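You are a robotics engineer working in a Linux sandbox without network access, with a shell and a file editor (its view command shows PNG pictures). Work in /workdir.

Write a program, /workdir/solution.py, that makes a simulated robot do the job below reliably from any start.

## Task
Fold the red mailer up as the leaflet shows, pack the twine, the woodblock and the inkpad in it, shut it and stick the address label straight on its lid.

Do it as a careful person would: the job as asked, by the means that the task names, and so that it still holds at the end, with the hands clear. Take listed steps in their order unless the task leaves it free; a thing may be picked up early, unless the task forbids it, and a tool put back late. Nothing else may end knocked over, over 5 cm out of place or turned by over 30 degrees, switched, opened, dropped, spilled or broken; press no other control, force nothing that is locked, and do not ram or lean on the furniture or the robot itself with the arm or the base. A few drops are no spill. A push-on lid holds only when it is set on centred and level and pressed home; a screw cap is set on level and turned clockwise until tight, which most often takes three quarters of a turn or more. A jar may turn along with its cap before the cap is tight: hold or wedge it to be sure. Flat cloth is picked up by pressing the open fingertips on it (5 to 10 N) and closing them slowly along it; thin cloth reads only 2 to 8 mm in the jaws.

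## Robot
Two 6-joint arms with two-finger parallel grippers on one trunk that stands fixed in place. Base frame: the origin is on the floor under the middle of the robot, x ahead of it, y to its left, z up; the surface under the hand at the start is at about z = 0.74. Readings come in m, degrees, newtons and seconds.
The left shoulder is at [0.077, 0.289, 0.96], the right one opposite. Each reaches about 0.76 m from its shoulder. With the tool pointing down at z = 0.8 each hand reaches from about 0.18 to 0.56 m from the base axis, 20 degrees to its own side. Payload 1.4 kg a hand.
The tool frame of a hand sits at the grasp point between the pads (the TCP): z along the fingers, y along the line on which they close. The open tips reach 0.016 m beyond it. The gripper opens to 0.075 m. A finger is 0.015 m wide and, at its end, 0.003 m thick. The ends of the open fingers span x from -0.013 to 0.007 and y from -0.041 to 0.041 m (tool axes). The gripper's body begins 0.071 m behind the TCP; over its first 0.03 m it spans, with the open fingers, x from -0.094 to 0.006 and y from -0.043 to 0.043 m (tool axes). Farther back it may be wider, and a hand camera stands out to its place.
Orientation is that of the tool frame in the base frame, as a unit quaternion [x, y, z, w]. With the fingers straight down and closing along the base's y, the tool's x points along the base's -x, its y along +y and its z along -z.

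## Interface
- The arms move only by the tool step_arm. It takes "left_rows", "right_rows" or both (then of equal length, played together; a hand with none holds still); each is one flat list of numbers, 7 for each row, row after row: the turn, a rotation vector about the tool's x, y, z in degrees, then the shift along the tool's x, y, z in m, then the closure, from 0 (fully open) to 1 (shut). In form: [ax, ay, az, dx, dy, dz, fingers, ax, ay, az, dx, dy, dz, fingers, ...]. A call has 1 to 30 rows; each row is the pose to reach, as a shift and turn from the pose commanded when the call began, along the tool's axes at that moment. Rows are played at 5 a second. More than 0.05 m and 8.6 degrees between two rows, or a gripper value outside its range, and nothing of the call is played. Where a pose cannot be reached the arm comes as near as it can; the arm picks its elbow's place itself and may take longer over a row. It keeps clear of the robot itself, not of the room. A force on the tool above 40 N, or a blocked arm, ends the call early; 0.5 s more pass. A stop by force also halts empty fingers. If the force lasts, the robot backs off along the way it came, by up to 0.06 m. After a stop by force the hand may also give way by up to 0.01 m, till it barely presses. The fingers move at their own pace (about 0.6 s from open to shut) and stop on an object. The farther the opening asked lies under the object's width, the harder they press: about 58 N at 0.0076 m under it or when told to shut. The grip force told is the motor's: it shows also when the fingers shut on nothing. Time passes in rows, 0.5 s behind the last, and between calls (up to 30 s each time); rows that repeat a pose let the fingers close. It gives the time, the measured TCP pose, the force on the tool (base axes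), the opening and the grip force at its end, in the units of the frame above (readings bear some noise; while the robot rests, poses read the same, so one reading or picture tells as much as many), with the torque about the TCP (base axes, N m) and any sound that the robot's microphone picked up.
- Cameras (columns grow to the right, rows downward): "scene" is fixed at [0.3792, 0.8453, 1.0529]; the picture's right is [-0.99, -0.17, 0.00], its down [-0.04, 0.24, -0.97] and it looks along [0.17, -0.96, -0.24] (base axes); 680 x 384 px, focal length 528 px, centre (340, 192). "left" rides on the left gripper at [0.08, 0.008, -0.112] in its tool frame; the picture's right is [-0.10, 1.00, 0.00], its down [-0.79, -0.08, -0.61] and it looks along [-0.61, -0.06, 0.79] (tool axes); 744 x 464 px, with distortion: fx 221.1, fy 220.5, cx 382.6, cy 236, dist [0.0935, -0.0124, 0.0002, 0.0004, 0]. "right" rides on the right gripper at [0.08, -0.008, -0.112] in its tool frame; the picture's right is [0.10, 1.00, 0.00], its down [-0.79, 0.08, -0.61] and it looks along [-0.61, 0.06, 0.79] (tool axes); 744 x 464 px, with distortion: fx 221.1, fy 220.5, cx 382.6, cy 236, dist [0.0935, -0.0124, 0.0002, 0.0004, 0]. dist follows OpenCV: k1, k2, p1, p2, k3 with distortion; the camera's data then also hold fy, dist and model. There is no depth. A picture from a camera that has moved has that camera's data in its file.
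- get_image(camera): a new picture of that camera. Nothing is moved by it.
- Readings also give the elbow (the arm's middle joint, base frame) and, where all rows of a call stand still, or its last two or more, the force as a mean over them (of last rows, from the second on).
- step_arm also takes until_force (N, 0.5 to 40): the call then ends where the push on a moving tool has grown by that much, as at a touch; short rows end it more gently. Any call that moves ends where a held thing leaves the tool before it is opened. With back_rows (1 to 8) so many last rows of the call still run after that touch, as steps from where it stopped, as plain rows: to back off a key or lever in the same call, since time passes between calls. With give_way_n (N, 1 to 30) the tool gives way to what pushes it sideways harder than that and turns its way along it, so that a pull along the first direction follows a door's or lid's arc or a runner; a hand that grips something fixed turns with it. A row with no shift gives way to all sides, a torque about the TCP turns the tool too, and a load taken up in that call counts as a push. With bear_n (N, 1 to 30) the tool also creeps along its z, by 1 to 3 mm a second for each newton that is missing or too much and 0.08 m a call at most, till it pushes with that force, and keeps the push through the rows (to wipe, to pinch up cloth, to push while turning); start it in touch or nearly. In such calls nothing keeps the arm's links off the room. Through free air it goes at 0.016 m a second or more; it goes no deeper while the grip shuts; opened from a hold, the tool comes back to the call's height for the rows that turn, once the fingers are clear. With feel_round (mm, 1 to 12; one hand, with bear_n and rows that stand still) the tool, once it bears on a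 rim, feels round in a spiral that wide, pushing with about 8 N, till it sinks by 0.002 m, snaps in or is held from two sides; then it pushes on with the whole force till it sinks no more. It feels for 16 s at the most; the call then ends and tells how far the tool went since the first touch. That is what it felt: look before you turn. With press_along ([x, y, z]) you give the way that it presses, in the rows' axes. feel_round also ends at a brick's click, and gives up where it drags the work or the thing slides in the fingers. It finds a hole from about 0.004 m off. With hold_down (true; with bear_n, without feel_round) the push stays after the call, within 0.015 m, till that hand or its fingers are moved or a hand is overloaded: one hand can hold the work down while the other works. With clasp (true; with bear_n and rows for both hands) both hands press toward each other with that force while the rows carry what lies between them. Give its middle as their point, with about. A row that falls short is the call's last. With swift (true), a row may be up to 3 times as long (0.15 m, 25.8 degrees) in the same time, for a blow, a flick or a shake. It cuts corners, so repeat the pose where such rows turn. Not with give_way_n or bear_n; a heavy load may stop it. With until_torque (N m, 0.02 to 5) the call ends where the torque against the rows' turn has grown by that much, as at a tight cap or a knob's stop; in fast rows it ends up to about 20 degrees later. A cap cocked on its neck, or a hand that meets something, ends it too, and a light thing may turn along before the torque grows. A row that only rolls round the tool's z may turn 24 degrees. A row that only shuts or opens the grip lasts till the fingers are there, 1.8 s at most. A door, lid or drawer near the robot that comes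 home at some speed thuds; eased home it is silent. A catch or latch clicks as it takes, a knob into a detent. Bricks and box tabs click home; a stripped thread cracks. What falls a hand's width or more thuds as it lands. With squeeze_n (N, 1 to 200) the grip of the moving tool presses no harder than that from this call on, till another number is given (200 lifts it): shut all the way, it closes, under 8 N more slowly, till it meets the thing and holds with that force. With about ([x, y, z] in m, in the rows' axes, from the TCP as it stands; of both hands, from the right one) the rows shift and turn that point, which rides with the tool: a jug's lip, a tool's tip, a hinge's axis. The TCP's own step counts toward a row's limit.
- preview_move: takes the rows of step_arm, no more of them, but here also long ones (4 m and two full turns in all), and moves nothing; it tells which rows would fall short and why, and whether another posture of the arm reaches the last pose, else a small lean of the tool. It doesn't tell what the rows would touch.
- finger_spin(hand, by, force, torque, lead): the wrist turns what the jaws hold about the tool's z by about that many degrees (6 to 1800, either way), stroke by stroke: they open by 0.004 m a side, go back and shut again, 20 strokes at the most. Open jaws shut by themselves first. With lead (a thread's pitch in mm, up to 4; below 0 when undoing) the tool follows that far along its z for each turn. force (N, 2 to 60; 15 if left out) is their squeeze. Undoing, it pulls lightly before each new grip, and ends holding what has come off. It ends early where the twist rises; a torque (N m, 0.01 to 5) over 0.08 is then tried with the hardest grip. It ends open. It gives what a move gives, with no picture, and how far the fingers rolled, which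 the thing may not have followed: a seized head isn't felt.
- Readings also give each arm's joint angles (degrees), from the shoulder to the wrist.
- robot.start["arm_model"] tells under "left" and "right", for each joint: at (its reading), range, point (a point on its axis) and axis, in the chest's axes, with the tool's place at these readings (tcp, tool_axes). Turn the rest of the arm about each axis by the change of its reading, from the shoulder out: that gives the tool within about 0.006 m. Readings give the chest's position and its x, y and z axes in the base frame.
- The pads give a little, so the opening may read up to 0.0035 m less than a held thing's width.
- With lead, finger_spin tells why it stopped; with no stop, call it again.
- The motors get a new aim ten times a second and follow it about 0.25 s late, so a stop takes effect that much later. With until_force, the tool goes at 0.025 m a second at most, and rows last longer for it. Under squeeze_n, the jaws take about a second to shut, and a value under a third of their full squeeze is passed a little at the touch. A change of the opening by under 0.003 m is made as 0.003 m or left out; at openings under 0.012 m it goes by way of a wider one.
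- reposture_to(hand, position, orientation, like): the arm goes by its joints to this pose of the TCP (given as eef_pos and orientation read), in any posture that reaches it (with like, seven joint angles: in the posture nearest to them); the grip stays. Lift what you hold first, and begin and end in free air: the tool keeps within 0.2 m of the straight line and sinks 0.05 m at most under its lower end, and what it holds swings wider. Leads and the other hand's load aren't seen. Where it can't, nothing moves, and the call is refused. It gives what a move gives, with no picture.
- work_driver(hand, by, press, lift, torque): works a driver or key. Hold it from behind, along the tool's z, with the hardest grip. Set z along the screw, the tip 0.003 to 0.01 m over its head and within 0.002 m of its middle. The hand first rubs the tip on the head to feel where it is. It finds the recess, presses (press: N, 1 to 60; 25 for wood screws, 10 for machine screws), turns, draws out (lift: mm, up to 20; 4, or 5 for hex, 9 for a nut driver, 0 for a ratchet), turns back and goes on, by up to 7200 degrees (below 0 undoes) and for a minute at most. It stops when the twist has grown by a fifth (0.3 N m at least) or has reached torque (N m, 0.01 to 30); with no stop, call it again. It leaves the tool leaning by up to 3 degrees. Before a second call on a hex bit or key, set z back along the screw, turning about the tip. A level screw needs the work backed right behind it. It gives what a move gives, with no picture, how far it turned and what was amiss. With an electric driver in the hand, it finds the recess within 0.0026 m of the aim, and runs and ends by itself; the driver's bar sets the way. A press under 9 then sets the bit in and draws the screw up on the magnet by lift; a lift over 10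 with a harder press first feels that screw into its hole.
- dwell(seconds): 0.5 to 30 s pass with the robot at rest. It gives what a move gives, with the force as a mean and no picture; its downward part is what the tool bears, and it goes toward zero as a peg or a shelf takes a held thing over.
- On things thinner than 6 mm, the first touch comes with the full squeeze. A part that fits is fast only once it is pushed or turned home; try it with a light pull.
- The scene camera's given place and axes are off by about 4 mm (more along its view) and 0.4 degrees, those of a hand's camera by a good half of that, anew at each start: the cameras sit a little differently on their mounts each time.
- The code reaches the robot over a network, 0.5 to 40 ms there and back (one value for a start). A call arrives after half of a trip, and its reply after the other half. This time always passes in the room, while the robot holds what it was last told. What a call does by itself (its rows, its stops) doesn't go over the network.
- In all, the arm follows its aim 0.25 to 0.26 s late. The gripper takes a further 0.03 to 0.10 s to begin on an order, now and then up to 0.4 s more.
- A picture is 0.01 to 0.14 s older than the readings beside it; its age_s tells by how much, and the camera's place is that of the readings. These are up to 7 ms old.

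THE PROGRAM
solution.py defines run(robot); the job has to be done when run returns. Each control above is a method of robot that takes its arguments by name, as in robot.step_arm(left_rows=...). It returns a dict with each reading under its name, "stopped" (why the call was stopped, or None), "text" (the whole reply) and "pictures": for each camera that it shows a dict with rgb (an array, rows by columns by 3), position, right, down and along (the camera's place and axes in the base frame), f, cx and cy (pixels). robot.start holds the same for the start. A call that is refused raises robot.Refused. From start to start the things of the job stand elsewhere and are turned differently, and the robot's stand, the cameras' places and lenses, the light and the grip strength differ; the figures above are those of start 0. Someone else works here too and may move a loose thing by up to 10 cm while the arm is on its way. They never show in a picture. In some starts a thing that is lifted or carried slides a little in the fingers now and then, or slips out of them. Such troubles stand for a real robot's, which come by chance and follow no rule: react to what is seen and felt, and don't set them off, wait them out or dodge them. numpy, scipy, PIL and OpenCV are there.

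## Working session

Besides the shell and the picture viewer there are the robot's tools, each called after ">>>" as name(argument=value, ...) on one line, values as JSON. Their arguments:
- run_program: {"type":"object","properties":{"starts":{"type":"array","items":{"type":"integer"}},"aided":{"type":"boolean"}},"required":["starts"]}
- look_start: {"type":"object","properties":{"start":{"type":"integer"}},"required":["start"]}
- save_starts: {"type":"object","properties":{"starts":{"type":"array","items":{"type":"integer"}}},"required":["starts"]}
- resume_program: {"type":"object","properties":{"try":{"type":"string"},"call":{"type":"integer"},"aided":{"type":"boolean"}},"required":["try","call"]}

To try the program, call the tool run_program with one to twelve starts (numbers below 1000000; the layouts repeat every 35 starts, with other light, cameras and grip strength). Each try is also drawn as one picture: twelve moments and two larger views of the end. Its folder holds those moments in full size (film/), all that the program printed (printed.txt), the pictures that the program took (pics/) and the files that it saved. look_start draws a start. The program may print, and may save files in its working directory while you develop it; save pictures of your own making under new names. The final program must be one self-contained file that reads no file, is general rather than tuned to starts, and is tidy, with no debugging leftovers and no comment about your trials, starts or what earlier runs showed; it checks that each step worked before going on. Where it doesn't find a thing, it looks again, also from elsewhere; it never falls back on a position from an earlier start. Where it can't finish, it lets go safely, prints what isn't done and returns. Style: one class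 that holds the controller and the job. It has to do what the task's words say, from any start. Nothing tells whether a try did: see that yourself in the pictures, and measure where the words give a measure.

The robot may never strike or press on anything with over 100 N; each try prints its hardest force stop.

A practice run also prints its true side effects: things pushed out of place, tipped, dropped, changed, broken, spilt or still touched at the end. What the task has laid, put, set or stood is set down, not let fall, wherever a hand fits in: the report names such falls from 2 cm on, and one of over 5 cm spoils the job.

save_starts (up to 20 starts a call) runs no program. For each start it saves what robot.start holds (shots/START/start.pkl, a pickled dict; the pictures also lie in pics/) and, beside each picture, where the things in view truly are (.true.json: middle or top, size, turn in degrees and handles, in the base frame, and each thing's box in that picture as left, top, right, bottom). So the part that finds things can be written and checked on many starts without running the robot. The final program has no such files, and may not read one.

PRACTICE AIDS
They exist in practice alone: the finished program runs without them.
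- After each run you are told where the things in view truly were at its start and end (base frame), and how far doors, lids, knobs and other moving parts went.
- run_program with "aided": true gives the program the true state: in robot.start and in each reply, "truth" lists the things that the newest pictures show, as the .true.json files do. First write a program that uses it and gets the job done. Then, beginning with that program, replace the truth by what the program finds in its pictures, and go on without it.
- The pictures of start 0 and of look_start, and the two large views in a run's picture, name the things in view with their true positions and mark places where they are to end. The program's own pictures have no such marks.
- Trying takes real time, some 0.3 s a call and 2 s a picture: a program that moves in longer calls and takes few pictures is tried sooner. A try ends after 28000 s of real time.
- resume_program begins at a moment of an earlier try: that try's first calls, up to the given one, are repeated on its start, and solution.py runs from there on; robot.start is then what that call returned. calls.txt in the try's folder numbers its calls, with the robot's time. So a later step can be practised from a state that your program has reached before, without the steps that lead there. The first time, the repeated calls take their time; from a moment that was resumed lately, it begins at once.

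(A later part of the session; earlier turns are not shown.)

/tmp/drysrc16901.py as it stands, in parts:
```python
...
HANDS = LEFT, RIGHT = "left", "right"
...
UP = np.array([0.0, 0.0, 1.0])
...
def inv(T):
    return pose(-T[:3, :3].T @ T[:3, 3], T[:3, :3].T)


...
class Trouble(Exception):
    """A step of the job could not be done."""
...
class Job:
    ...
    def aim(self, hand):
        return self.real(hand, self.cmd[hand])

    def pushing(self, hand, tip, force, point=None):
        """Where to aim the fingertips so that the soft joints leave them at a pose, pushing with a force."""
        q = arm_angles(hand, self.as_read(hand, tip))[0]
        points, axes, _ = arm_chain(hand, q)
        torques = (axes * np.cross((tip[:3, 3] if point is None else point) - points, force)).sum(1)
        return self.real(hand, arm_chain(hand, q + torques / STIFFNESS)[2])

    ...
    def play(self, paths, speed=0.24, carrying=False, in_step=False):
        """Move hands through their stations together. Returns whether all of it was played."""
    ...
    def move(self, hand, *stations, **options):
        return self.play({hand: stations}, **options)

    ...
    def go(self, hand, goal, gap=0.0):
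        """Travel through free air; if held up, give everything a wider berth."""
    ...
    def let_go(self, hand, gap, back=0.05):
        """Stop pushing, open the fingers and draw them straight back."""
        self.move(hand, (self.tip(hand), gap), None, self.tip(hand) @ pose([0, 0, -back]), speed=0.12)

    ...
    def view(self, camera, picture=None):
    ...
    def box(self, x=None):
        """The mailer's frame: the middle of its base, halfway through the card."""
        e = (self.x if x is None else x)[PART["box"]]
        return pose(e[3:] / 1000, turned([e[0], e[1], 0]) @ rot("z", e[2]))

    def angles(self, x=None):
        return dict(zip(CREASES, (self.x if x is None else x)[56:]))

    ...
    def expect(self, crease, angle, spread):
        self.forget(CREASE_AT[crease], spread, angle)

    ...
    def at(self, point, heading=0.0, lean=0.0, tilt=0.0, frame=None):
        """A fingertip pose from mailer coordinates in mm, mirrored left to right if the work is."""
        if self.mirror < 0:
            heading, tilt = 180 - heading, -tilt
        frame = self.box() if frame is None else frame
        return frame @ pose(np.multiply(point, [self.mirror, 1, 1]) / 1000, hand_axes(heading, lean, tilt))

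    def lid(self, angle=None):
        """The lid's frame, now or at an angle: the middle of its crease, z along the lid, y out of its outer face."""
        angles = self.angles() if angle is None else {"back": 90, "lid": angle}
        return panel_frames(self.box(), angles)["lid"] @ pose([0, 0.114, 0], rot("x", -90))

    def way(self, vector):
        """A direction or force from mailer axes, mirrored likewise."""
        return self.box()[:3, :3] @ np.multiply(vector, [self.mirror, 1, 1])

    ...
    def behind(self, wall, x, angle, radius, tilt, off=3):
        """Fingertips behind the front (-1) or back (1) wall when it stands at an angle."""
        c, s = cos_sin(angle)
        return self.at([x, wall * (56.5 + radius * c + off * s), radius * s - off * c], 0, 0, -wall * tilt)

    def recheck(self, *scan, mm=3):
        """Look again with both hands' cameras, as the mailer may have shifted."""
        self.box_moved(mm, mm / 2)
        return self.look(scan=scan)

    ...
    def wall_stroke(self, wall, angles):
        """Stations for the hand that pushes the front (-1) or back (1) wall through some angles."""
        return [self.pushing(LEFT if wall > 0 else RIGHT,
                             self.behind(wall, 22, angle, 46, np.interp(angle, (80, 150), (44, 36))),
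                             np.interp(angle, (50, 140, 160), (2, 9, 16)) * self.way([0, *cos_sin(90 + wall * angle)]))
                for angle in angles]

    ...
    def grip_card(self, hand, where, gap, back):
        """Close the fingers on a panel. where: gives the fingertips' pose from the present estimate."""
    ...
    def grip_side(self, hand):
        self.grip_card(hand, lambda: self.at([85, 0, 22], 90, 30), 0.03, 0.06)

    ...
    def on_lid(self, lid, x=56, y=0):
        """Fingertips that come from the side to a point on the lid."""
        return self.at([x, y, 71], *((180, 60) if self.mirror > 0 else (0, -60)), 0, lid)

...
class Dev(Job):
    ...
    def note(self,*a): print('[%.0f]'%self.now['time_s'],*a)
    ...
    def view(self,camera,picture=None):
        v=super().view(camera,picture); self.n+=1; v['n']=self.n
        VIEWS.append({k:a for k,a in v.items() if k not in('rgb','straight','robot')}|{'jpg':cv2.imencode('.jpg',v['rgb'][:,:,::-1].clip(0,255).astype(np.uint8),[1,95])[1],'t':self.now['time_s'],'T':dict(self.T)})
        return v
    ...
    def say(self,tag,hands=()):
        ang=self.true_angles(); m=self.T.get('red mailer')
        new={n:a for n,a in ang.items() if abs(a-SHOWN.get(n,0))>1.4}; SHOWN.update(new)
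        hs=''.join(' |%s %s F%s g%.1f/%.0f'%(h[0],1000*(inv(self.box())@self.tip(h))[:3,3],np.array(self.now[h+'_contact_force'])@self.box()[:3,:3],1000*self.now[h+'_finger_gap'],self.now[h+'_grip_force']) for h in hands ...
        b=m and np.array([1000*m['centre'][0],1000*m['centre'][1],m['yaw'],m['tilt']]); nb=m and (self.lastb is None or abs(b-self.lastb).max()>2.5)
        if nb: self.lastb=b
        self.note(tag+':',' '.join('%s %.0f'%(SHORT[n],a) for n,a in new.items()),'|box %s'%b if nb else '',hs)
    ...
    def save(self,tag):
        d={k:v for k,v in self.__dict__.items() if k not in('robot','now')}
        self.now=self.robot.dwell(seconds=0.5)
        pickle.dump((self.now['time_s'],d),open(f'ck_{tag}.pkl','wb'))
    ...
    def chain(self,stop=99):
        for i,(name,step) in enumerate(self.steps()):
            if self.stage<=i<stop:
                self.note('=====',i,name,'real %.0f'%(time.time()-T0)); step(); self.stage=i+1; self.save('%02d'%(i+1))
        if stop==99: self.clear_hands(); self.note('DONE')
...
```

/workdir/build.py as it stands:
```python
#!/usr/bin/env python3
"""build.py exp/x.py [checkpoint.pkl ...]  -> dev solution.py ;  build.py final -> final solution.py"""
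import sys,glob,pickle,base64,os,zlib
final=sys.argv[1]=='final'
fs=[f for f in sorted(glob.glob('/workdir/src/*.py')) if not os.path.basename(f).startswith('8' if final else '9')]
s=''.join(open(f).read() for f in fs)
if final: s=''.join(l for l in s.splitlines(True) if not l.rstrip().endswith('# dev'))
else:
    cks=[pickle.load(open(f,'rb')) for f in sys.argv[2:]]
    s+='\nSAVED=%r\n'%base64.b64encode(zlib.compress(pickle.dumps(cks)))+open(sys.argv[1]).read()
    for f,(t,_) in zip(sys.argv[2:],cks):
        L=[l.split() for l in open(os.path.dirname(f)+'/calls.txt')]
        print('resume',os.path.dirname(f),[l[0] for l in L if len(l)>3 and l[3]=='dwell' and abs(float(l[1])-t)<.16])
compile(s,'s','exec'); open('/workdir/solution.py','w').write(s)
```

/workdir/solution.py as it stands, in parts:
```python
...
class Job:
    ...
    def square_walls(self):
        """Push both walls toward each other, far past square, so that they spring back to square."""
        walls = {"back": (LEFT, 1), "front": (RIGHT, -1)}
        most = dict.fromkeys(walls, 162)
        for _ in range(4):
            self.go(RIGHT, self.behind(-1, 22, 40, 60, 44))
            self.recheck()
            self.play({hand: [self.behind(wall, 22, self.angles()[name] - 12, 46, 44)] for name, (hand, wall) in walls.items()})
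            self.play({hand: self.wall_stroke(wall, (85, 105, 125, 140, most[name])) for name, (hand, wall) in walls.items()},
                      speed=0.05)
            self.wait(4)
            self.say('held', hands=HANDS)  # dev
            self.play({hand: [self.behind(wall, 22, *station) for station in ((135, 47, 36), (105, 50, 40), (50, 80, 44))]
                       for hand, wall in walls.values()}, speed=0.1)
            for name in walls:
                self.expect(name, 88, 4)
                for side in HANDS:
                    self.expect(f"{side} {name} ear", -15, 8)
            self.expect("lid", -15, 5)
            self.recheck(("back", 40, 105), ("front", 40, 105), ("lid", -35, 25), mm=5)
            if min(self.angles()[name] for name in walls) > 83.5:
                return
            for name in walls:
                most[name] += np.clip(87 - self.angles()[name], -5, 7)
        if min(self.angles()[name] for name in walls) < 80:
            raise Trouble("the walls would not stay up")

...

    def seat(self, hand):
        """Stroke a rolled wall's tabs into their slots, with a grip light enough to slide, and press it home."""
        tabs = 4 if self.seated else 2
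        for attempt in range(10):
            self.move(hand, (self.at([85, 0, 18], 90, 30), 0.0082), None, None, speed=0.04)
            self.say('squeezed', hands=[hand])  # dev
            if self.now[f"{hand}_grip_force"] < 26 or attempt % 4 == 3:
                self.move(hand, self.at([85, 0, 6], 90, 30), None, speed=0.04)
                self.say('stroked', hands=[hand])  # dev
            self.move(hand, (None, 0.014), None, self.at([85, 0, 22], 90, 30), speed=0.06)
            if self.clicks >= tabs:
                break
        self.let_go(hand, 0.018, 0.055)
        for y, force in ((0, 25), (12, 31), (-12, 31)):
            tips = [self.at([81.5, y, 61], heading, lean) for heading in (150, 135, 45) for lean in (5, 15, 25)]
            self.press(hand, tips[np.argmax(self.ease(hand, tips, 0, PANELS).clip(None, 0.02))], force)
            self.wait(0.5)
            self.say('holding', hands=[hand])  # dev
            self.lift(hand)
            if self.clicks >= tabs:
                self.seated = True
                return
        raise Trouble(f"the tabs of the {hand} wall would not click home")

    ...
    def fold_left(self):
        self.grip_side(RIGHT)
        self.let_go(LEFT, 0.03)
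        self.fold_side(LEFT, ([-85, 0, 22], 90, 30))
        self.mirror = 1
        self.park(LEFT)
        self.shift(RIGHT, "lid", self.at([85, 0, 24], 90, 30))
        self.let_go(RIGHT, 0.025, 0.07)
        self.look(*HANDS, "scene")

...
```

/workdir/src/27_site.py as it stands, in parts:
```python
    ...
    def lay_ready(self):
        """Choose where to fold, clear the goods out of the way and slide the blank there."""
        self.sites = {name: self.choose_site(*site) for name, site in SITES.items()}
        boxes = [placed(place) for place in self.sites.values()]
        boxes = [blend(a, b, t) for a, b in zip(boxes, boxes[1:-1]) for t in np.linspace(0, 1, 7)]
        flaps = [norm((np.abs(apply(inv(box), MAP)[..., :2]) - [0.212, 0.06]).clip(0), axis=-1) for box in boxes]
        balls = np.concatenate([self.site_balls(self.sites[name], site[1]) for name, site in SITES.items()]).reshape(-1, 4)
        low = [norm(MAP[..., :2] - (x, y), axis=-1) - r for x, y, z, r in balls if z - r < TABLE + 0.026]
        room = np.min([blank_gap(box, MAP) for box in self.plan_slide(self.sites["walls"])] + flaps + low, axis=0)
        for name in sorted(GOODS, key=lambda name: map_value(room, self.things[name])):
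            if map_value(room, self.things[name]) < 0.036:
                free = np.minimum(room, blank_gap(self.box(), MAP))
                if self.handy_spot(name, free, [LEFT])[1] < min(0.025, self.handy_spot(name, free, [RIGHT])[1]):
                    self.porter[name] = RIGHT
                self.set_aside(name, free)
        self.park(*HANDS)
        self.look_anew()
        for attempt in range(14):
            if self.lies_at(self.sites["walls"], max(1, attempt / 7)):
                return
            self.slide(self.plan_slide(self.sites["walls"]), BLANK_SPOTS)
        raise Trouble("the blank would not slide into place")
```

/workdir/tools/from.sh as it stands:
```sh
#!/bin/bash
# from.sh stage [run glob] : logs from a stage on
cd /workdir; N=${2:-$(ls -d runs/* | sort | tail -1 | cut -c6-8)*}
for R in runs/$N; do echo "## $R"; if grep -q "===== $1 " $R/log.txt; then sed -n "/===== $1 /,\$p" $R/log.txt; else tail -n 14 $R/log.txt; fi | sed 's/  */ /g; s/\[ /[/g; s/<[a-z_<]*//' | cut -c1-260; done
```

```bash
cd /workdir && grep -h " site " runs/090_start166/log.txt | tr '\n' ' '; bash tools/from.sh 3 090_start166 | cut -c1-190 | head -64;  grep -A3 "===== 4" runs/086_start131/log.txt runs/073_start26/log.txt | cut -c1-220
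```

```text
[71] site [390 60 16] 0.001 [71] site [410 165 -85] 0.012 [71] site [440 -40 -100] 0.025 [71] site [410 -15 -105] 0.020 ## runs/090_start166
[294] ===== 3 raise the back wall real 517
[310] landed: front 63 |l [-36 242 3] F[-2 6 3] g63.2/3
[312] closed: |l [-36 242 -1] F[1 8 14] g61.9/15
[313] roll: tuck 12 |l [-36 242 4] F[-1 9 15] g60.6/14
[314] roll: tuck 20 |l [-36 241 8] F[-1 10 14] g58.5/11
[315] roll: tuck 28 |l [-36 241 11] F[-2 10 15] g55.9/8
[315] roll: tuck 34 |l [-36 240 13] F[-2 10 11] g52.8/4
[319] pried: tuck 14 |l [-37 250 32] F[3 -1 -1] g74.9/0
[323] look#71 raise_back err [-2 0 0] tuck 15/14
[326] near: |l [-2 272 16] F[1 0 -2] g28.3/0
[327] under: |l [1 254 18] F[1 2 -2] g28.6/0
[330] grip: back 10 lid 10 tuck 22 |l [0 241 73] F[-2 -1 -0] g2.1/53
[334] up: back 91 lid 12 tuck -23 |l [-1 32 200] F[-0 4 3] g2.1/53 |r [8 -17 -3] F[2 1 18] g0.0/40
[337] look#73 lift_lid err [-2 0 -1] back 40/40 lid 5/5
[344] held: back 117 lid -3 Rwing -3 |box [390 58 11 0] |l [23 27 41] F[-1 7 6] g0.0/37 |r [7 -22 -3] F[2 -3 20] g0.0/40
[347] look#75 push_wall err [-3 -1 -0] back 54/53 lid 4/5
[350] ===== 4 square both walls real 632
 !![361] stopped in row 14 (left hand): the force on the tool passed its limit at 40 N ; square_walls
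[367] held: front 140 back 138 lid -15 tuck -3 Lbe -6 Rfe -8 Rbe -6 Rwing -0 |l [20 21 31] F[1 5 5] g0.0/37 |r [22 -18 30] F[-0 -3 3] g0.0/41
[369] look#79 square_walls err [-3 -2 -0] front 81/81 back 81/77 lid -7/-1 Lfe -15/-1 Lbe -14/-1 Rfe -15/-1
[372] look#81 square_walls err [-3 -1 -0] Lfe -15/-1 Lbe -14/-1 Rfe -15/-1
 !![378] stopped in row 13 (left hand): the force on the tool passed its limit at 44 N ; square_walls
[384] held: back 140 lid -18 Lfe -9 Rbe -9 |l [19 17 32] F[1 6 5] g0.0/37 |r [18 -18 30] F[-1 -4 2] g0.0/41
[386] look#83 square_walls err [-1 -2 -0] front 83/83 back 82/80 lid -7/-4 Lfe -15/-1 Lbe -15/-1 Rfe -15/-1
[389] look#85 square_walls err [-2 -1 0] Lfe -15/-1 Lbe -14/-1 Rfe -15/-1
 !![395] stopped in row 14 (left hand): the force on the tool passed its limit at 48 N ; square_walls
[400] held: |l [19 18 32] F[1 5 4] g0.0/37 |r [19 -17 31] F[-2 -2 3] g0.0/41
[402] look#87 square_walls err [-2 -1 0] front 82/83 back 82/80 lid -7/-5 Lfe -15/-1 Lbe -15/-1 Rfe -15/-1
[406] look#89 square_walls err [-3 -1 0] Lfe -15/-1 Lbe -15/-1 Rfe -15/-1
 !![412] stopped in row 14 (left hand): the force on the tool passed its limit at 51 N ; square_walls
[418] held: |l [20 19 31] F[1 5 3] g0.0/37 |r [19 -19 29] F[-0 -3 2] g0.0/41
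[420] look#91 square_walls err [-2 -1 -0] front 83/83 back 82/80 lid -7/-5 Lfe -15/-1 Lbe -15/-1 Rfe -15/-1
[423] ===== 5 fold the right side real 772
[443] look#93 grip_card err [-2 -1 0] Rfe -15/-1
[447] grip: front 92 back 78 lid -5 Lfe -1 Lbe -1 Rfe -1 |l [-51 -60 28] F[-1 1 1] g2.3/53
[457] look#95 fold_side err [1 1 -0] Rfe -15/-1
[468] ear: back 65 Rbe 159 |box [408 158 -84 0] |r [55 50 22] F[2 -1 1] g0.0/41
[473] look#97 fold_ear err [-2 -1 0] Rfe -15/-1 Rbe 89/89
[487] ear: Rfe 161 Rbe 89 |r [52 -38 32] F[4 -2 1] g0.0/41
[491] look#99 fold_ear err [-2 -2 0] front 91/91 Rfe 90/90
[491] REACH right [44 75 14 81 96 39] -18.938452364292825 grip_card
[497] REACH right [45 76 14 79 97 39] -15.35711513706951 grip_card
[501] grip: Rfe 90 |r [86 33 36] F[-3 3 0] g2.1/53
[503] upright: back 91 Rbe 90 |r [86 18 21] F[-3 1 4] g2.1/53
[513] tipped: back 81 Louter 2 Ltop 3 |box [408 159 -84 5] 
[516] under: Louter 1 Ltop 1 Router 12 Rtop 7 Rinner 6 |box [408 164 -85 0] |r [193 -25 29] F[1 1 -2] g0.0/40
[518] r90: Rbe 89 Router 82 |r [110 -1 90] F[3 -3 0] g45.0/0
[518] rather [0 -6762]
[520] r180: Rbe 91 Router 90 Rtop 56 Rinner 32 |r [66 2 58] F[4 -3 3] g56.9/0
[524] r246: back 82 Rbe 93 Rtop 78 Rinner 73 |r [71 3 25] F[-3 2 2] g29.6/1
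[525] squeezed: Rbe 90 Rtop 69 Rinner 111 |r [81 4 23] F[-4 1 5] g8.6/29
[528] squeezed: |r [81 4 22] F[4 -4 5] g8.8/27
[531] squeezed: |r [81 4 22] F[3 -2 4] g9.4/8
[532] stroked: |r [81 5 16] F[2 -3 10] g9.1/7
[536] squeezed: |r [81 2 21] F[-0 -1 4] g8.8/23
[537] stroked: |r [82 2 18] F[4 -9 20] g8.8/22
[540] squeezed: |r [81 2 21] F[1 -3 3] g9.1/7
[541] stroked: |r [82 3 15] F[1 -3 10] g9.1/7
[545] squeezed: |r [82 1 20] F[-3 1 3] g8.6/30
[548] squeezed: |r [82 2 21] F[-5 4 2] g9.1/9
[549] stroked: |r [82 2 14] F[2 -4 11] g9.1/8
[552] squeezed: Rtop 67 Rinner 113 |r [82 1 21] F[2 -2 2] g8.6/32
[554] stroked: |r [83 1 18] F[3 -7 18] g8.6/32
runs/086_start131/log.txt:[336] ===== 4 square both walls real 518
runs/086_start131/log.txt-[340]  look#82 square_walls<chain<exp err [-1 4 1] back 66/51 lid -5/17
runs/086_start131/log.txt-[350] held: front 153 back 150 lid -35 tuck -4 Lfe -43 Rfe -43 Rbe -34 |box [392 45 15 0]  |l [21 12 21] F[2 10 20] g0.0/40 |r [20 -17 17] F[2 -12 17] g0.0/41
runs/086_start131/log.txt-[352]  look#84 square_walls<chain<exp err [-2 1 0] front 86/87 back 85/83 lid -7/-6
--
runs/073_start26/log.txt:[333] ===== 4 square both walls real 675
runs/073_start26/log.txt-[337]  look#84 square_walls<chain<exp err [-7 0 1] back 67/53 lid -7/14
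runs/073_start26/log.txt-[347] held: front 151 back 151 lid -35 tuck -4 Lfe -38 Lbe -35 Rfe -38 Rbe -35 |box [393 48 13 0]  |l [22 13 21] F[1 9 19] g0.0/37 |r [19 -17 18] F[2 -11 18] g0.0/40
runs/073_start26/log.txt-[349]  look#86 square_walls<chain<exp err [-6 -1 0] front 86/86 back 87/83 lid -12/-5
```

```bash
cd /workdir && cat > exp/sq.py <<'E'
def experiment(self):
    walls = {"back": (LEFT, 1), "front": (RIGHT, -1)}
    self.go(RIGHT, self.behind(-1, 22, 40, 60, 44))
    self.recheck()
    self.play({hand: [self.behind(wall, 22, self.angles()[name] - 12, 46, 44)] for name, (hand, wall) in walls.items()})
    for a in ((85,105),(125,),(133,),(140,),(147,),(154,),(162,)):
        ok=self.play({hand: self.wall_stroke(wall, a) for name, (hand, wall) in walls.items()}, speed=0.05)
        self.say('a%d'%a[-1],hands=HANDS); self.note('    q',np.array(self.now['left_joint angles']),'aim',1000*(inv(self.box())@self.aim(LEFT))[:3,3],1000*(inv(self.box())@self.aim(RIGHT))[:3,3])
        if a[-1] in (140,) or not ok:
            cv2.imwrite('sq%d.jpg'%a[-1],np.hstack([cv2.resize(self.view(c)['rgb'][:,:,::-1].clip(0,255).astype(np.uint8),(680,400)) for c in ('scene',*HANDS)]))
        if not ok: break
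E
python3 build.py exp/sq.py runs/090_start166/ck_04.pkl
```

```text
resume runs/090_start166 ['212']
```

>>> resume_program(try="runs/090_start166", call=212, aided=true)

```text
start 166: the program ran to its end; ended at 364 s after 17 calls; force stops 0; side effects: kit box front is still touched; kit box back is still touched; kit box lid is still touched; picture: runs/091_start166/film.png
truly, at the start (base frame, m): red mailer middle [0.421, 0.083, 0.741], turned -61.0 degrees; twine middle [0.221, 0.311, 0.749], turned 142.0 degrees; red mailer inside top [0.424, 0.085, 0.743], turned -61.0 degrees; woodblock middle [0.43, 0.366, 0.749], turned 90.0 degrees; inkpad middle [0.431, 0.291, 0.749], turned -20.0 degrees; address label middle [0.505, -0.259, 0.815], turned -63.0 degrees; red mailer left inner wall middle [0.332, 0.241, 0.741], turned to 0.0 degrees (shut 90.0, open 0.0); red mailer left wall top middle [0.347, 0.213, 0.741], turned to 0.0 degrees (shut 90.0, open 0.0); red mailer front wall middle [0.346, 0.041, 0.741], turned to 0.0 degrees (shut 90.0, open 0.0); red mailer left outer wall middle [0.363, 0.185, 0.741], turned to -0.0 degrees (shut 90.0, open 0.0); red mailer left front ear middle [0.293, 0.137, 0.741], turned to -0.0 degrees (shut 90.0, open 0.0); red mailer right front ear middle [0.401, -0.054, 0.741], turned to -0.0 degrees (shut 90.0, open 0.0); red mailer left back ear middle [0.44, 0.22, 0.741], turned to 0.0 degrees (shut 90.0, open 0.0); red mailer right outer wall middle [0.478, -0.02, 0.741], turned to -0.0 degrees (shut 90.0, open 0.0); red mailer left lid wing middle [0.521, 0.252, 0.741], turned to 0.0 degrees (shut 90.0, open 0.0); red mailer right wall top middle [0.494, -0.048, 0.741], turned to 0.0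 degrees (shut 90.0, open 0.0)
truly, at the end (base frame, m): red mailer middle [0.393, 0.058, 0.741], turned 11.0 degrees; twine middle [0.378, 0.411, 0.749], turned 162.0 degrees; red mailer inside top [0.392, 0.062, 0.743], turned 11.0 degrees; woodblock middle [0.506, 0.381, 0.749], turned 30.0 degrees; address label middle [0.505, -0.259, 0.815], turned -63.0 degrees; red mailer back wall middle [0.386, 0.089, 0.758], turned to 146.1 degrees (shut 90.0, open 0.0); red mailer front wall middle [0.399, 0.026, 0.757], turned to 147.0 degrees (shut 90.0, open 0.0); red mailer lid middle [0.396, 0.04, 0.822], turned to -27.4 degrees (shut 90.0, open 0.0); red mailer right lid wing middle [0.493, 0.058, 0.823], turned to -0.4 degrees (shut 90.0, open 0.0); red mailer right front ear middle [0.506, 0.041, 0.764], turned to -20.7 degrees (shut 90.0, open 0.0); red mailer right back ear middle [0.492, 0.115, 0.764], turned to -18.6 degrees (shut 90.0, open 0.0); red mailer right outer wall middle [0.508, 0.08, 0.741], turned to 0.1 degrees (shut 90.0, open 0.0); red mailer tuck flap middle [0.403, 0.003, 0.893], turned to -2.8 degrees (shut 90.0, open 0.0); red mailer left lid wing middle [0.3, 0.021, 0.823], turned to 0.1 degrees (shut 90.0, open 0.0); red mailer left back ear middle [0.279, 0.074, 0.764], turned to -18.6 degrees (shut 90.0, open 0.0); red mailer left front ear middle [0.294, 0.0, 0.764], turned to -20.7 degrees (shut 90.0, open 0.0)
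truly, parts that move: red mailer left inner wall turns from 90 (shut) to 0 (open) degrees: 0 at the start, 0 to 0 on the way, 0 at the end; red mailer left wall top turns from 90 (shut) to 0 (open) degrees: 0 at the start, 0 to 0 on the way, 0 at the end; red mailer front wall turns from 90 (shut) to 0 (open) degrees: 0 at the start, 0 to 147 on the way, 147 at the end; red mailer left outer wall turns from 90 (shut) to 0 (open) degrees: -0 at the start, -0 to 0.2 on the way, 0 at the end; red mailer left front ear turns from 90 (shut) to 0 (open) degrees: -0 at the start, -20.7 to 0.1 on the way, -20.7 at the end; red mailer right front ear turns from 90 (shut) to 0 (open) degrees: -0 at the start, -20.7 to 0.1 on the way, -20.7 at the end; red mailer left back ear turns from 90 (shut) to 0 (open) degrees: 0 at the start, -18.6 to 0.2 on the way, -18.6 at the end; red mailer right outer wall turns from 90 (shut) to 0 (open) degrees: -0 at the start, -0 to 0.5 on the way, 0.1 at the end
```

```bash
cd /workdir && cut -c1-200 runs/091_start166/log.txt | head -18; ls runs/091_start166/*.jpg; cp runs/091_start166/sq140.jpg /tmp/o.jpg
```

```text
[359] a105: front 108 back 105 lid 7   |l [21 44 46] F[2 3 -0] g0.0/37 |r [21 -43 45] F[-3 -2 -1] g0.0/41
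[359]     q [10 35 0 115 12 50 29] aim [22 41 49] [21 -39 49]
[360] a125: front 125 back 123 tuck -3 |box [393 58 11 0]  |l [21 30 39] F[-1 4 3] g0.0/37 |r [22 -30 38] F[2 -2 2] g0.0/41
[360]     q [13 36 0 113 12 54 31] aim [23 28 40] [21 -25 39]
[361] a133: front 133 back 130 lid -2   |l [21 25 36] F[-3 5 4] g0.0/38 |r [21 -25 34] F[-3 -5 3] g0.0/40
[361]     q [14 37 0 112 12 54 31] aim [23 24 34] [21 -22 33]
[361] a140: front 137 back 136 lid -11   |l [21 21 33] F[-4 7 9] g0.0/37 |r [21 -23 31] F[2 -6 4] g0.0/41
[361]     q [15 37 0 112 12 56 32] aim [23 21 29] [20 -19 27]
[362] a147: front 140 back 139 lid -17 Lfe -5 Lbe -4 Rfe -5 Rbe -4   |l [20 19 29] F[-1 11 14] g0.0/37 |r [20 -20 28] F[-1 -8 11] g0.0/41
[362]     q [15 38 0 111 12 56 33] aim [22 20 21] [20 -18 19]
[363] a154: front 143 back 142 lid -21 Lfe -10 Lbe -9 Rfe -10 Rbe -9   |l [20 17 26] F[2 13 21] g0.0/37 |r [20 -19 24] F[-1 -12 17] g0.0/41
[363]     q [16 39 0 111 13 56 33] aim [22 21 13] [19 -18 10]
[364] a162: front 147 back 146 lid -27 Lfe -19 Lbe -17 Rfe -19 Rbe -17   |l [19 16 22] F[1 16 29] g0.0/37 |r [19 -17 20] F[-1 -15 23] g0.0/41
[364]     q [16 40 0 110 12 56 33] aim [21 23 2] [18 -21 -1]
[364] END real 19: front 147 back 146 lid -27 tuck -3 Lfe -21 Lbe -18 Rfe -21 Rbe -18  
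  rel twi [53 349 9] 151 t0 woo [173 296 9] 19 t0 ink [247 252 9] -131 t0 add [49 -333 75] -74 t0
runs/091_start166/end_left.jpg
runs/091_start166/end_right.jpg
runs/091_start166/end_scene.jpg
runs/091_start166/sq140.jpg
```

View /tmp/o.jpg

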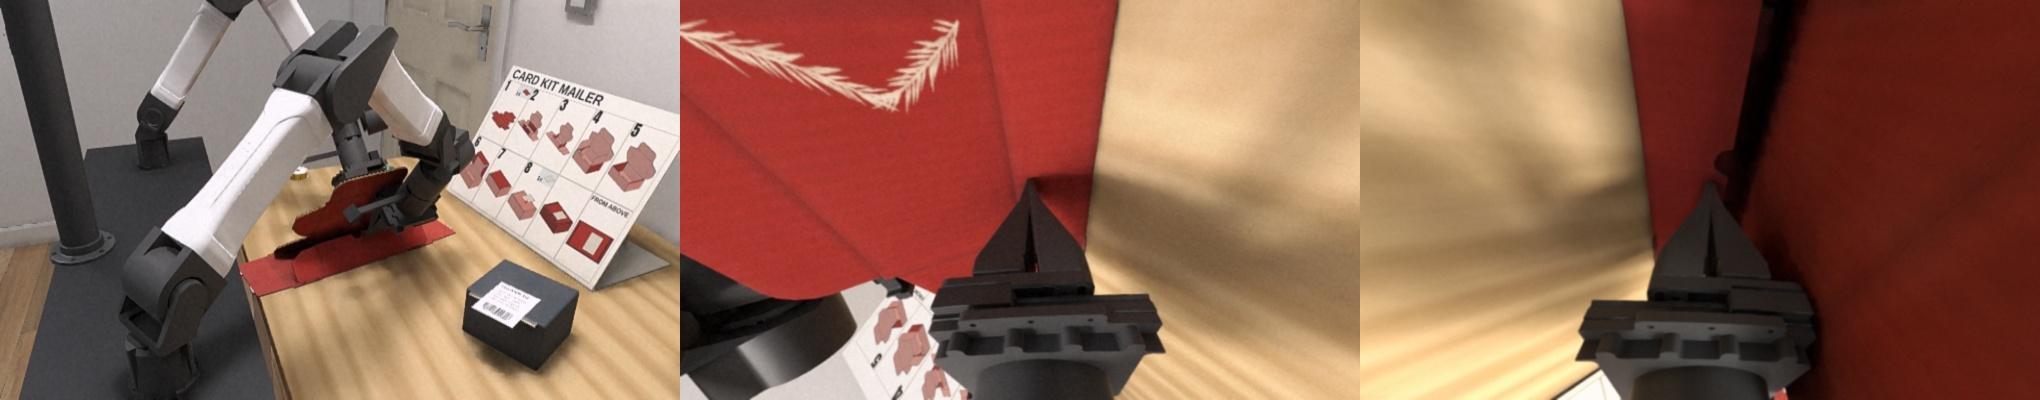

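```bash
cd /workdir && python3 - <<'E'
import sys; sys.path.insert(0,'tools'); from ed import *
sub('30_fold',("""            self.play({hand: self.wall_stroke(wall, (85, 105, 125, 140, most[name])) for name, (hand, wall) in walls.items()},
                      speed=0.05)
""","""            self.play({hand: self.wall_stroke(wall, (85, 105, 125, 140)) for hand, wall in walls.values()}, speed=0.05)
            for share in (0.3, 0.55, 0.8, 1):
                if max(norm(self.now[f"{hand}_contact_force"]) for hand in HANDS) < 31:
                    self.play({hand: [*self.wall_stroke(wall, [140 + share * beyond[name]]), None]
                               for name, (hand, wall) in walls.items()}, speed=0.015)
"""),("most = dict.fromkeys(walls, 162)","beyond = dict.fromkeys(walls, 22)"),("most[name] +=","beyond[name] +="))
E
grep -h -E "^\[[0-9]+\] held: .*front 1[3-6]" runs/08[2-6]*/log.txt runs/090*/log.txt | grep -E "back 1[3-6]" | sed -E 's/.*front ([0-9]+) back ([0-9]+).*\|l \[[^]]*\] F\[[^ ]* ([^]]*)\].*/\1,\2:\3/' | tr '\n' ';'
cat > exp/seat.py <<'E'
def experiment(self):
    def seat(hand): self.save('s1'); raise Trouble('stop')
    self.seat=seat
    import types
    self.__dict__.pop('seat'); Dev.seat=lambda s,h:seat(h)
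    self.chain(6)
E
python3 build.py exp/seat.py runs/090_start166/ck_05.pkl
```

```text
151,152:9 20;155,157:6 15;152,150:11 19;155,158:8 18;151,152:10 19;155,158:6 16;151,150:9 18;154,157:6 16;152,150:9 16;154,156:6 16;153,150:9 18;156,156:7 17;151,150:9 19;153,158:7 18;152,149:9 18;149,153:12 21;152,150:11 19;151,150:13 22;151,151:10 18;156,159:6 18;150,151:11 21;150,151:9 19;154,158:6 17;151,151:10 18;152,151:9 18;157,158:5 17;150,150:12 20;151,148:7 18;154,152:7 19;150,150:9 19;150,151:11 19;150,150:10 19;154,155:8 17;152,150:8 19;154,156:8 18;150,151:11 21;150,150:8 18;150,150:10 19;154,156:8 18;151,149:9 17;154,155:7 18;149,150:11 21;153,155:7 18;150,150:9 19;148,151:13 22;152,150:9 18;154,156:7 18;149,154:11 20;153,150:7 18;149,153:12 21;150,152:10 19;153,158:6 16;151,150:8 19;154,155:7 19;152,150:8 19;151,150:8 19;152,150:9 18;150,152:13 21;153,150:10 20;154,150:10 19;157,155:8 20;151,152:10 21;150,149:10 18;153,155:7 18;151,149:9 19;151,150:9 19;154,157:7 18;151,150:9 17;151,149:9 18;152,150:8 18;151,149:11 20;151,149:8 18;154,154:7 18;151,150:10 19;153,155:8 18;150,151:10 19;155,158:7 17;140,138:5 5;148,152:12 21;resume runs/090_start166 ['257']
```

>>> resume_program(try="runs/090_start166", call=257, aided=true)

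```text
start 166: the program ran to its end; ended at 526 s after 52 calls; force stops 4, the hardest at 51 N; side effects: kit box front is still touched; kit box right side is still touched; kit box right inner is still touched; picture: runs/092_start166/film.png
truly, at the start (base frame, m): red mailer middle [0.421, 0.083, 0.741], turned -61.0 degrees; twine middle [0.221, 0.311, 0.749], turned 142.0 degrees; red mailer inside top [0.424, 0.085, 0.743], turned -61.0 degrees; woodblock middle [0.43, 0.366, 0.749], turned 90.0 degrees; inkpad middle [0.431, 0.291, 0.749], turned -20.0 degrees; address label middle [0.505, -0.259, 0.815], turned -63.0 degrees; red mailer left inner wall middle [0.332, 0.241, 0.741], turned to 0.0 degrees (shut 90.0, open 0.0); red mailer left wall top middle [0.347, 0.213, 0.741], turned to 0.0 degrees (shut 90.0, open 0.0); red mailer front wall middle [0.346, 0.041, 0.741], turned to 0.0 degrees (shut 90.0, open 0.0); red mailer left outer wall middle [0.363, 0.185, 0.741], turned to -0.0 degrees (shut 90.0, open 0.0); red mailer left front ear middle [0.293, 0.137, 0.741], turned to -0.0 degrees (shut 90.0, open 0.0); red mailer right front ear middle [0.401, -0.054, 0.741], turned to -0.0 degrees (shut 90.0, open 0.0); red mailer left back ear middle [0.44, 0.22, 0.741], turned to 0.0 degrees (shut 90.0, open 0.0); red mailer right outer wall middle [0.478, -0.02, 0.741], turned to -0.0 degrees (shut 90.0, open 0.0); red mailer left lid wing middle [0.521, 0.252, 0.741], turned to 0.0 degrees (shut 90.0, open 0.0); red mailer right wall top middle [0.494, -0.048, 0.741], turned to 0.0 degrees (shut 90.0, open 0.0)
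truly, at the end (base frame, m): red mailer middle [0.41, 0.165, 0.741], turned -84.0 degrees; red mailer inside top [0.414, 0.165, 0.743], turned -84.0 degrees; woodblock middle [0.506, 0.381, 0.749], turned 30.0 degrees; address label middle [0.505, -0.259, 0.815], turned -63.0 degrees; red mailer right inner wall middle [0.417, 0.096, 0.775], turned to 73.0 degrees (shut 90.0, open 0.0); red mailer right outer wall middle [0.419, 0.077, 0.771], turned to 90.1 degrees (shut 90.0, open 0.0); red mailer right wall top middle [0.419, 0.081, 0.8], turned to 80.9 degrees (shut 90.0, open 0.0); red mailer right front ear middle [0.388, 0.078, 0.769], turned to 91.7 degrees (shut 90.0, open 0.0); red mailer right back ear middle [0.454, 0.085, 0.772], turned to 92.6 degrees (shut 90.0, open 0.0); red mailer left front ear middle [0.343, 0.268, 0.769], turned to -0.8 degrees (shut 90.0, open 0.0); red mailer front wall middle [0.354, 0.159, 0.77], turned to 90.9 degrees (shut 90.0, open 0.0); red mailer left outer wall middle [0.398, 0.282, 0.742], turned to 0.9 degrees (shut 90.0, open 0.0); red mailer back wall middle [0.47, 0.171, 0.77], turned to 82.9 degrees (shut 90.0, open 0.0); red mailer right lid wing middle [0.495, 0.075, 0.854], turned to -0.3 degrees (shut 90.0, open 0.0); red mailer left back ear middle [0.459, 0.281, 0.769], turned to -0.7 degrees (shut 90.0, open 0.0); red mailer lid middle [0.485, 0.173, 0.853], turned to -4.7 degrees (shut 90.0, open 0.0)
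truly, parts that move: red mailer left inner wall turns from 90 (shut) to 0 (open) degrees: 0 at the start, 0 to 0 on the way, 0 at the end; red mailer left wall top turns from 90 (shut) to 0 (open) degrees: 0 at the start, 0 to 2.6 on the way, 1.2 at the end; red mailer front wall turns from 90 (shut) to 0 (open) degrees: 0 at the start, 0 to 141.8 on the way, 90.9 at the end; red mailer left outer wall turns from 90 (shut) to 0 (open) degrees: -0 at the start, -0 to 2.5 on the way, 0.9 at the end; red mailer left front ear turns from 90 (shut) to 0 (open) degrees: -0 at the start, -11 to 0.1 on the way, -0.8 at the end; red mailer right front ear turns from 90 (shut) to 0 (open) degrees: -0 at the start, -11 to 164.4 on the way, 91.7 at the end; red mailer left back ear turns from 90 (shut) to 0 (open) degrees: 0 at the start, -11.4 to 0.2 on the way, -0.7 at the end; red mailer right outer wall turns from 90 (shut) to 0 (open) degrees: -0 at the start, -1.1 to 90.5 on the way, 90.1 at the end
```

```bash
cd /workdir && cut -c1-160 runs/092_start166/log.txt | tail -6 | head -3; for r in 129 147 156 122 143; do awk '/===== 5/{f=1} /===== 6/{f=0} f&&/(r246|squeezed|stroked|holding|click)/' runs/090_start$r/log.txt | cut -c1-130; echo; done
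```

```text
[518] rather [0 -7026]
[521] r180: Rbe 91 Router 90 Rtop 54 Rinner 34   |r [66 2 58] F[4 -3 3] g56.9/0
[525] r246: back 83 Rbe 93 Rtop 81 Rinner 73   |r [72 4 25] F[-2 2 2] g27.0/1
[440] r246: Rtop 99 Rinner 50   |r [73 4 26] F[-2 2 3] g28.6/1
[442] squeezed: Rtop 74 Rinner 96   |r [79 4 25] F[6 -4 8] g14.1/57
[444] squeezed: back 85 Rtop 69 Rinner 111   |r [82 5 25] F[-1 1 8] g8.7/28
[447] squeezed:    |r [82 5 25] F[2 -2 6] g8.9/20
[448] stroked: Rtop 71 Rinner 109   |r [83 5 22] F[1 -5 18] g8.9/19
[452] squeezed: Rtop 76 Rinner 104   |r [83 -1 20] F[-4 2 4] g9.3/7
   !![453] heard: click, click seat<fold_side<fold_ri
[453] stroked: back 88 Rtop 80 Rinner 100   |r [84 -0 15] F[3 -5 13] g9.3/9
[463] holding:    |r [82 -2 54] F[1 -1 22] g0.0/40

[326] r246: back 84 Rtop 87 Rinner 66   |r [75 5 25] F[-1 3 2] g27.5/1
[327] squeezed: Rtop 70 Rinner 110   |r [84 5 24] F[3 -7 8] g8.6/44
[330] squeezed:    |r [84 3 21] F[-0 0 5] g8.8/16
[331] stroked: Rtop 78 Rinner 103   |r [85 3 17] F[3 -10 22] g9.0/17
[333] squeezed:    |r [85 -1 20] F[2 -2 5] g9.2/5
   !![334] heard: click, click seat<fold_side<fold_ri
[334] stroked: back 87 Rtop 80 Rinner 100   |r [85 2 11] F[0 -1 7] g9.5/6
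[343] holding:    |r [84 -3 56] F[-1 -0 23] g0.0/36

[415] r246: back 84 Rtop 91 Rinner 63   |r [75 5 25] F[1 -0 5] g26.9/2
[417] squeezed: Rfe 90 Rbe 90 Rtop 69 Rinner 111   |r [84 5 24] F[2 -5 9] g8.4/52
[420] squeezed: back 83   |r [84 5 24] F[-1 -0 7] g8.6/28
[423] squeezed:    |r [85 5 24] F[-0 0 6] g8.9/24
[424] stroked: Rtop 73 Rinner 107   |r [86 5 20] F[3 -13 29] g8.9/25
[427] squeezed:    |r [85 -0 19] F[2 -4 4] g9.1/8
   !![428] heard: click, click seat<fold_side<fold_ri
[428] stroked: back 86 Rtop 80 Rinner 100   |r [85 1 12] F[2 -6 12] g9.4/9
[438] holding:    |r [84 -3 56] F[0 -1 23] g0.0/38

[422] r246: back 84 Rtop 88 Rinner 65   |r [75 5 25] F[1 -0 4] g27.4/1
[424] squeezed: Rfe 90 Rtop 70 Rinner 110   |r [84 5 24] F[0 -4 9] g9.0/10
   !![425] heard: click, click seat<fold_side<fold_ri
[425] stroked: back 87 Rtop 83 Rinner 97   |r [85 8 15] F[2 -5 15] g9.2/11
[434] holding:    |r [83 -3 55] F[-0 0 23] g0.0/37

[431] r246: back 84 Rtop 90 Rinner 63   |r [76 7 26] F[0 1 5] g27.5/1
[432] squeezed: Rfe 90 Rtop 76 Rinner 104   |r [84 7 25] F[-0 -1 8] g9.3/9
   !![433] heard: click, click seat<fold_side<fold_ri
[433] stroked: back 87 Rtop 82 Rinner 98   |r [84 9 15] F[0 -2 12] g9.3/8
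[442] holding:    |r [82 -2 56] F[-0 -2 24] g0.0/40
```

```bash
cd /workdir && cat > exp/seat2.py <<'E'
def experiment(self):
    hand=RIGHT; tabs=2
    for attempt in range(10):
        self.move(hand, (self.at([85, 0, 18], 90, 30), 0.0082), None, None, speed=0.04)
        self.say('squeezed', hands=[hand])
        grip=self.now[f"{hand}_grip_force"]
        if grip < 26 or attempt % 4 == 3:
            self.move(hand, self.pushing(hand,self.at([85, 0, 12], 90, 30),-np.clip(1.3*grip,8,24)*UP), None, None, speed=0.03)
            self.say('stroked', hands=[hand])
        self.move(hand, (self.at([85, 0, 14], 90, 30), 0.014), None, self.at([85, 0, 22], 90, 30), speed=0.06)
        if self.clicks >= tabs:
            break
E
python3 build.py exp/seat2.py runs/092_start166/ck_s1.pkl
```

```text
resume runs/092_start166 ['306']
```

>>> resume_program(try="runs/092_start166", call=306, aided=true)

```text
start 166: the program ran to its end; ended at 566 s after 29 calls; force stops 0; side effects: kit box front is still touched; kit box right side is still touched; kit box right inner is still touched; picture: runs/093_start166/film.png
truly, at the start (base frame, m): red mailer middle [0.421, 0.083, 0.741], turned -61.0 degrees; twine middle [0.221, 0.311, 0.749], turned 142.0 degrees; red mailer inside top [0.424, 0.085, 0.743], turned -61.0 degrees; woodblock middle [0.43, 0.366, 0.749], turned 90.0 degrees; inkpad middle [0.431, 0.291, 0.749], turned -20.0 degrees; address label middle [0.505, -0.259, 0.815], turned -63.0 degrees; red mailer left inner wall middle [0.332, 0.241, 0.741], turned to 0.0 degrees (shut 90.0, open 0.0); red mailer left wall top middle [0.347, 0.213, 0.741], turned to 0.0 degrees (shut 90.0, open 0.0); red mailer front wall middle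 [0.346, 0.041, 0.741], turned to 0.0 degrees (shut 90.0, open 0.0); red mailer left outer wall middle [0.363, 0.185, 0.741], turned to -0.0 degrees (shut 90.0, open 0.0); red mailer left front ear middle [0.293, 0.137, 0.741], turned to -0.0 degrees (shut 90.0, open 0.0); red mailer right front ear middle [0.401, -0.054, 0.741], turned to -0.0 degrees (shut 90.0, open 0.0); red mailer left back ear middle [0.44, 0.22, 0.741], turned to 0.0 degrees (shut 90.0, open 0.0); red mailer right outer wall middle [0.478, -0.02, 0.741], turned to -0.0 degrees (shut 90.0, open 0.0); red mailer left lid wing middle [0.521, 0.252, 0.741], turned to 0.0 degrees (shut 90.0, open 0.0); red mailer right wall top middle [0.494, -0.048, 0.741], turned to 0.0 degrees (shut 90.0, open 0.0)
truly, at the end (base frame, m): red mailer middle [0.411, 0.162, 0.742], turned -84.0 degrees; red mailer inside top [0.415, 0.163, 0.743], turned -84.0 degrees; woodblock middle [0.506, 0.381, 0.749], turned 30.0 degrees; address label middle [0.505, -0.259, 0.815], turned -63.0 degrees; red mailer right inner wall middle [0.418, 0.084, 0.774], turned to 106.6 degrees (shut 90.0, open 0.0); red mailer right outer wall middle [0.419, 0.074, 0.771], turned to 89.5 degrees (shut 90.0, open 0.0); red mailer right front ear middle [0.388, 0.075, 0.769], turned to 89.5 degrees (shut 90.0, open 0.0); red mailer right wall top middle [0.419, 0.077, 0.801], turned to 66.2 degrees (shut 90.0, open 0.0); red mailer right back ear middle [0.454, 0.081, 0.773], turned to 89.5 degrees (shut 90.0, open 0.0); red mailer left front ear middle [0.344, 0.266, 0.769], turned to -0.7 degrees (shut 90.0, open 0.0); red mailer front wall middle [0.355, 0.157, 0.77], turned to 91.0 degrees (shut 90.0, open 0.0); red mailer left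 outer wall middle [0.399, 0.279, 0.742], turned to 0.8 degrees (shut 90.0, open 0.0); red mailer back wall middle [0.471, 0.168, 0.771], turned to 82.0 degrees (shut 90.0, open 0.0); red mailer right lid wing middle [0.496, 0.072, 0.854], turned to -0.3 degrees (shut 90.0, open 0.0); red mailer left back ear middle [0.46, 0.278, 0.769], turned to -0.7 degrees (shut 90.0, open 0.0); red mailer left inner wall middle [0.393, 0.343, 0.744], turned to 0.0 degrees (shut 90.0, open 0.0)
truly, parts that move: red mailer left inner wall turns from 90 (shut) to 0 (open) degrees: 0 at the start, 0 to 0 on the way, 0 at the end; red mailer left wall top turns from 90 (shut) to 0 (open) degrees: 0 at the start, 0 to 2.6 on the way, 1.2 at the end; red mailer front wall turns from 90 (shut) to 0 (open) degrees: 0 at the start, 0 to 91.7 on the way, 91 at the end; red mailer left outer wall turns from 90 (shut) to 0 (open) degrees: -0 at the start, -0 to 2.5 on the way, 0.8 at the end; red mailer left front ear turns from 90 (shut) to 0 (open) degrees: -0 at the start, -0.8 to -0 on the way, -0.7 at the end; red mailer right front ear turns from 90 (shut) to 0 (open) degrees: -0 at the start, -0.8 to 164.4 on the way, 89.5 at the end; red mailer left back ear turns from 90 (shut) to 0 (open) degrees: 0 at the start, -0.8 to 0 on the way, -0.7 at the end; red mailer right outer wall turns from 90 (shut) to 0 (open) degrees: -0 at the start, -1.1 to 90.5 on the way, 89.5 at the end
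```

```bash
cd /workdir && cut -c1-150 runs/093_start166/log.txt | head -24
```

```text
[527] squeezed: front 91 back 83 Rfe 90 Rbe 90 Router 90 Rtop 69 Rinner 111   |r [82 4 24] F[-1 -1 6] g8.6/46
[529] squeezed:    |r [82 2 21] F[-3 2 4] g8.6/29
[532] squeezed:    |r [82 2 20] F[1 -2 2] g9.1/8
[534] stroked: Rtop 71 Rinner 109   |r [82 1 12] F[-0 -0 12] g9.1/8
[536] squeezed: Rtop 69 Rinner 111   |r [82 -1 20] F[1 -1 2] g8.6/31
[539] stroked:    |r [87 -6 8] F[0 -4 28] g8.6/31
[542] squeezed:    |r [83 -3 19] F[2 -3 1] g8.8/18
[544] stroked: Rtop 72 Rinner 109   |r [86 -7 6] F[-0 -2 22] g9.1/18
[547] squeezed: Rtop 68 Rinner 112 |box [411 163 -84 0]  |r [83 -1 20] F[1 -3 1] g8.6/42
[550] squeezed:    |r [83 0 19] F[-4 2 1] g9.1/7
[552] stroked: Rtop 70 Rinner 110   |r [84 -1 12] F[-0 -0 9] g9.1/7
[554] squeezed:    |r [84 0 20] F[-1 1 3] g8.8/22
[557] stroked: Rtop 72 Rinner 108   |r [88 -6 8] F[0 -3 27] g8.8/22
[560] squeezed: Rtop 69 Rinner 111   |r [84 0 19] F[2 -3 1] g8.6/44
[563] squeezed: Rtop 68 Rinner 112   |r [83 -1 20] F[2 -2 3] g9.1/6
[564] stroked: Rtop 71 Rinner 110   |r [84 -1 11] F[2 -3 8] g9.1/6
[566] END real 62: front 91 back 82 Rfe 90 Rbe 90 Router 90 Rtop 66 Rinner 107  
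  rel twi [-251 -7 9] -114 t0 woo [-208 117 9] 114 t0 ink [-171 195 9] -36 t0 add [429 49 75] 21 t0
```

```bash
cd /workdir && python3 - <<'E'
import sys; sys.path.insert(0,'tools'); from ed import *
sub('30_fold',("""    def seat(self, hand):
""",'''    def prop_back(self):
        """Hold the back wall upright by the lid, as its ear may keep the first wall's tabs from their slots."""
        self.mirror = -1
        self.let_go(LEFT, 0.03)
        self.grip_card(LEFT, lambda: self.on_lid(self.lid()), 0.055, 0.085)
        self.move(LEFT, self.pushing(LEFT, self.on_lid(self.lid(-5)), self.way([0, -2, -8])), speed=0.05)
        self.say('propped', hands=HANDS)  # dev
        self.expect("back", 90, 2)
        self.mirror = 1

    def seat(self, hand):
'''),("""        for attempt in range(10):
            self.move(hand, (self.at([85, 0, 18], 90, 30), 0.0082), None, None, speed=0.04)
            self.say('squeezed', hands=[hand])  # dev
""","""        for attempt in range(14):
            self.move(hand, (self.at([85, 0, 18], 90, 30), 0.0082), None, None, speed=0.04)
            self.say('squeezed', hands=[hand])  # dev
            if attempt == 6 and not self.seated:
                self.prop_back()
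"""),("""        self.grip_side(RIGHT)
        self.let_go(LEFT, 0.03)
""","""        self.grip_side(RIGHT)
        self.let_go(LEFT, 0.03, 0.085)
"""))
E
cat > exp/seat2.py <<'E'
def experiment(self):
    self.seat(RIGHT); self.stage=6; self.chain(7)
E
python3 build.py exp/seat2.py runs/092_start166/ck_s1.pkl
```

```text
resume runs/092_start166 ['306']
```

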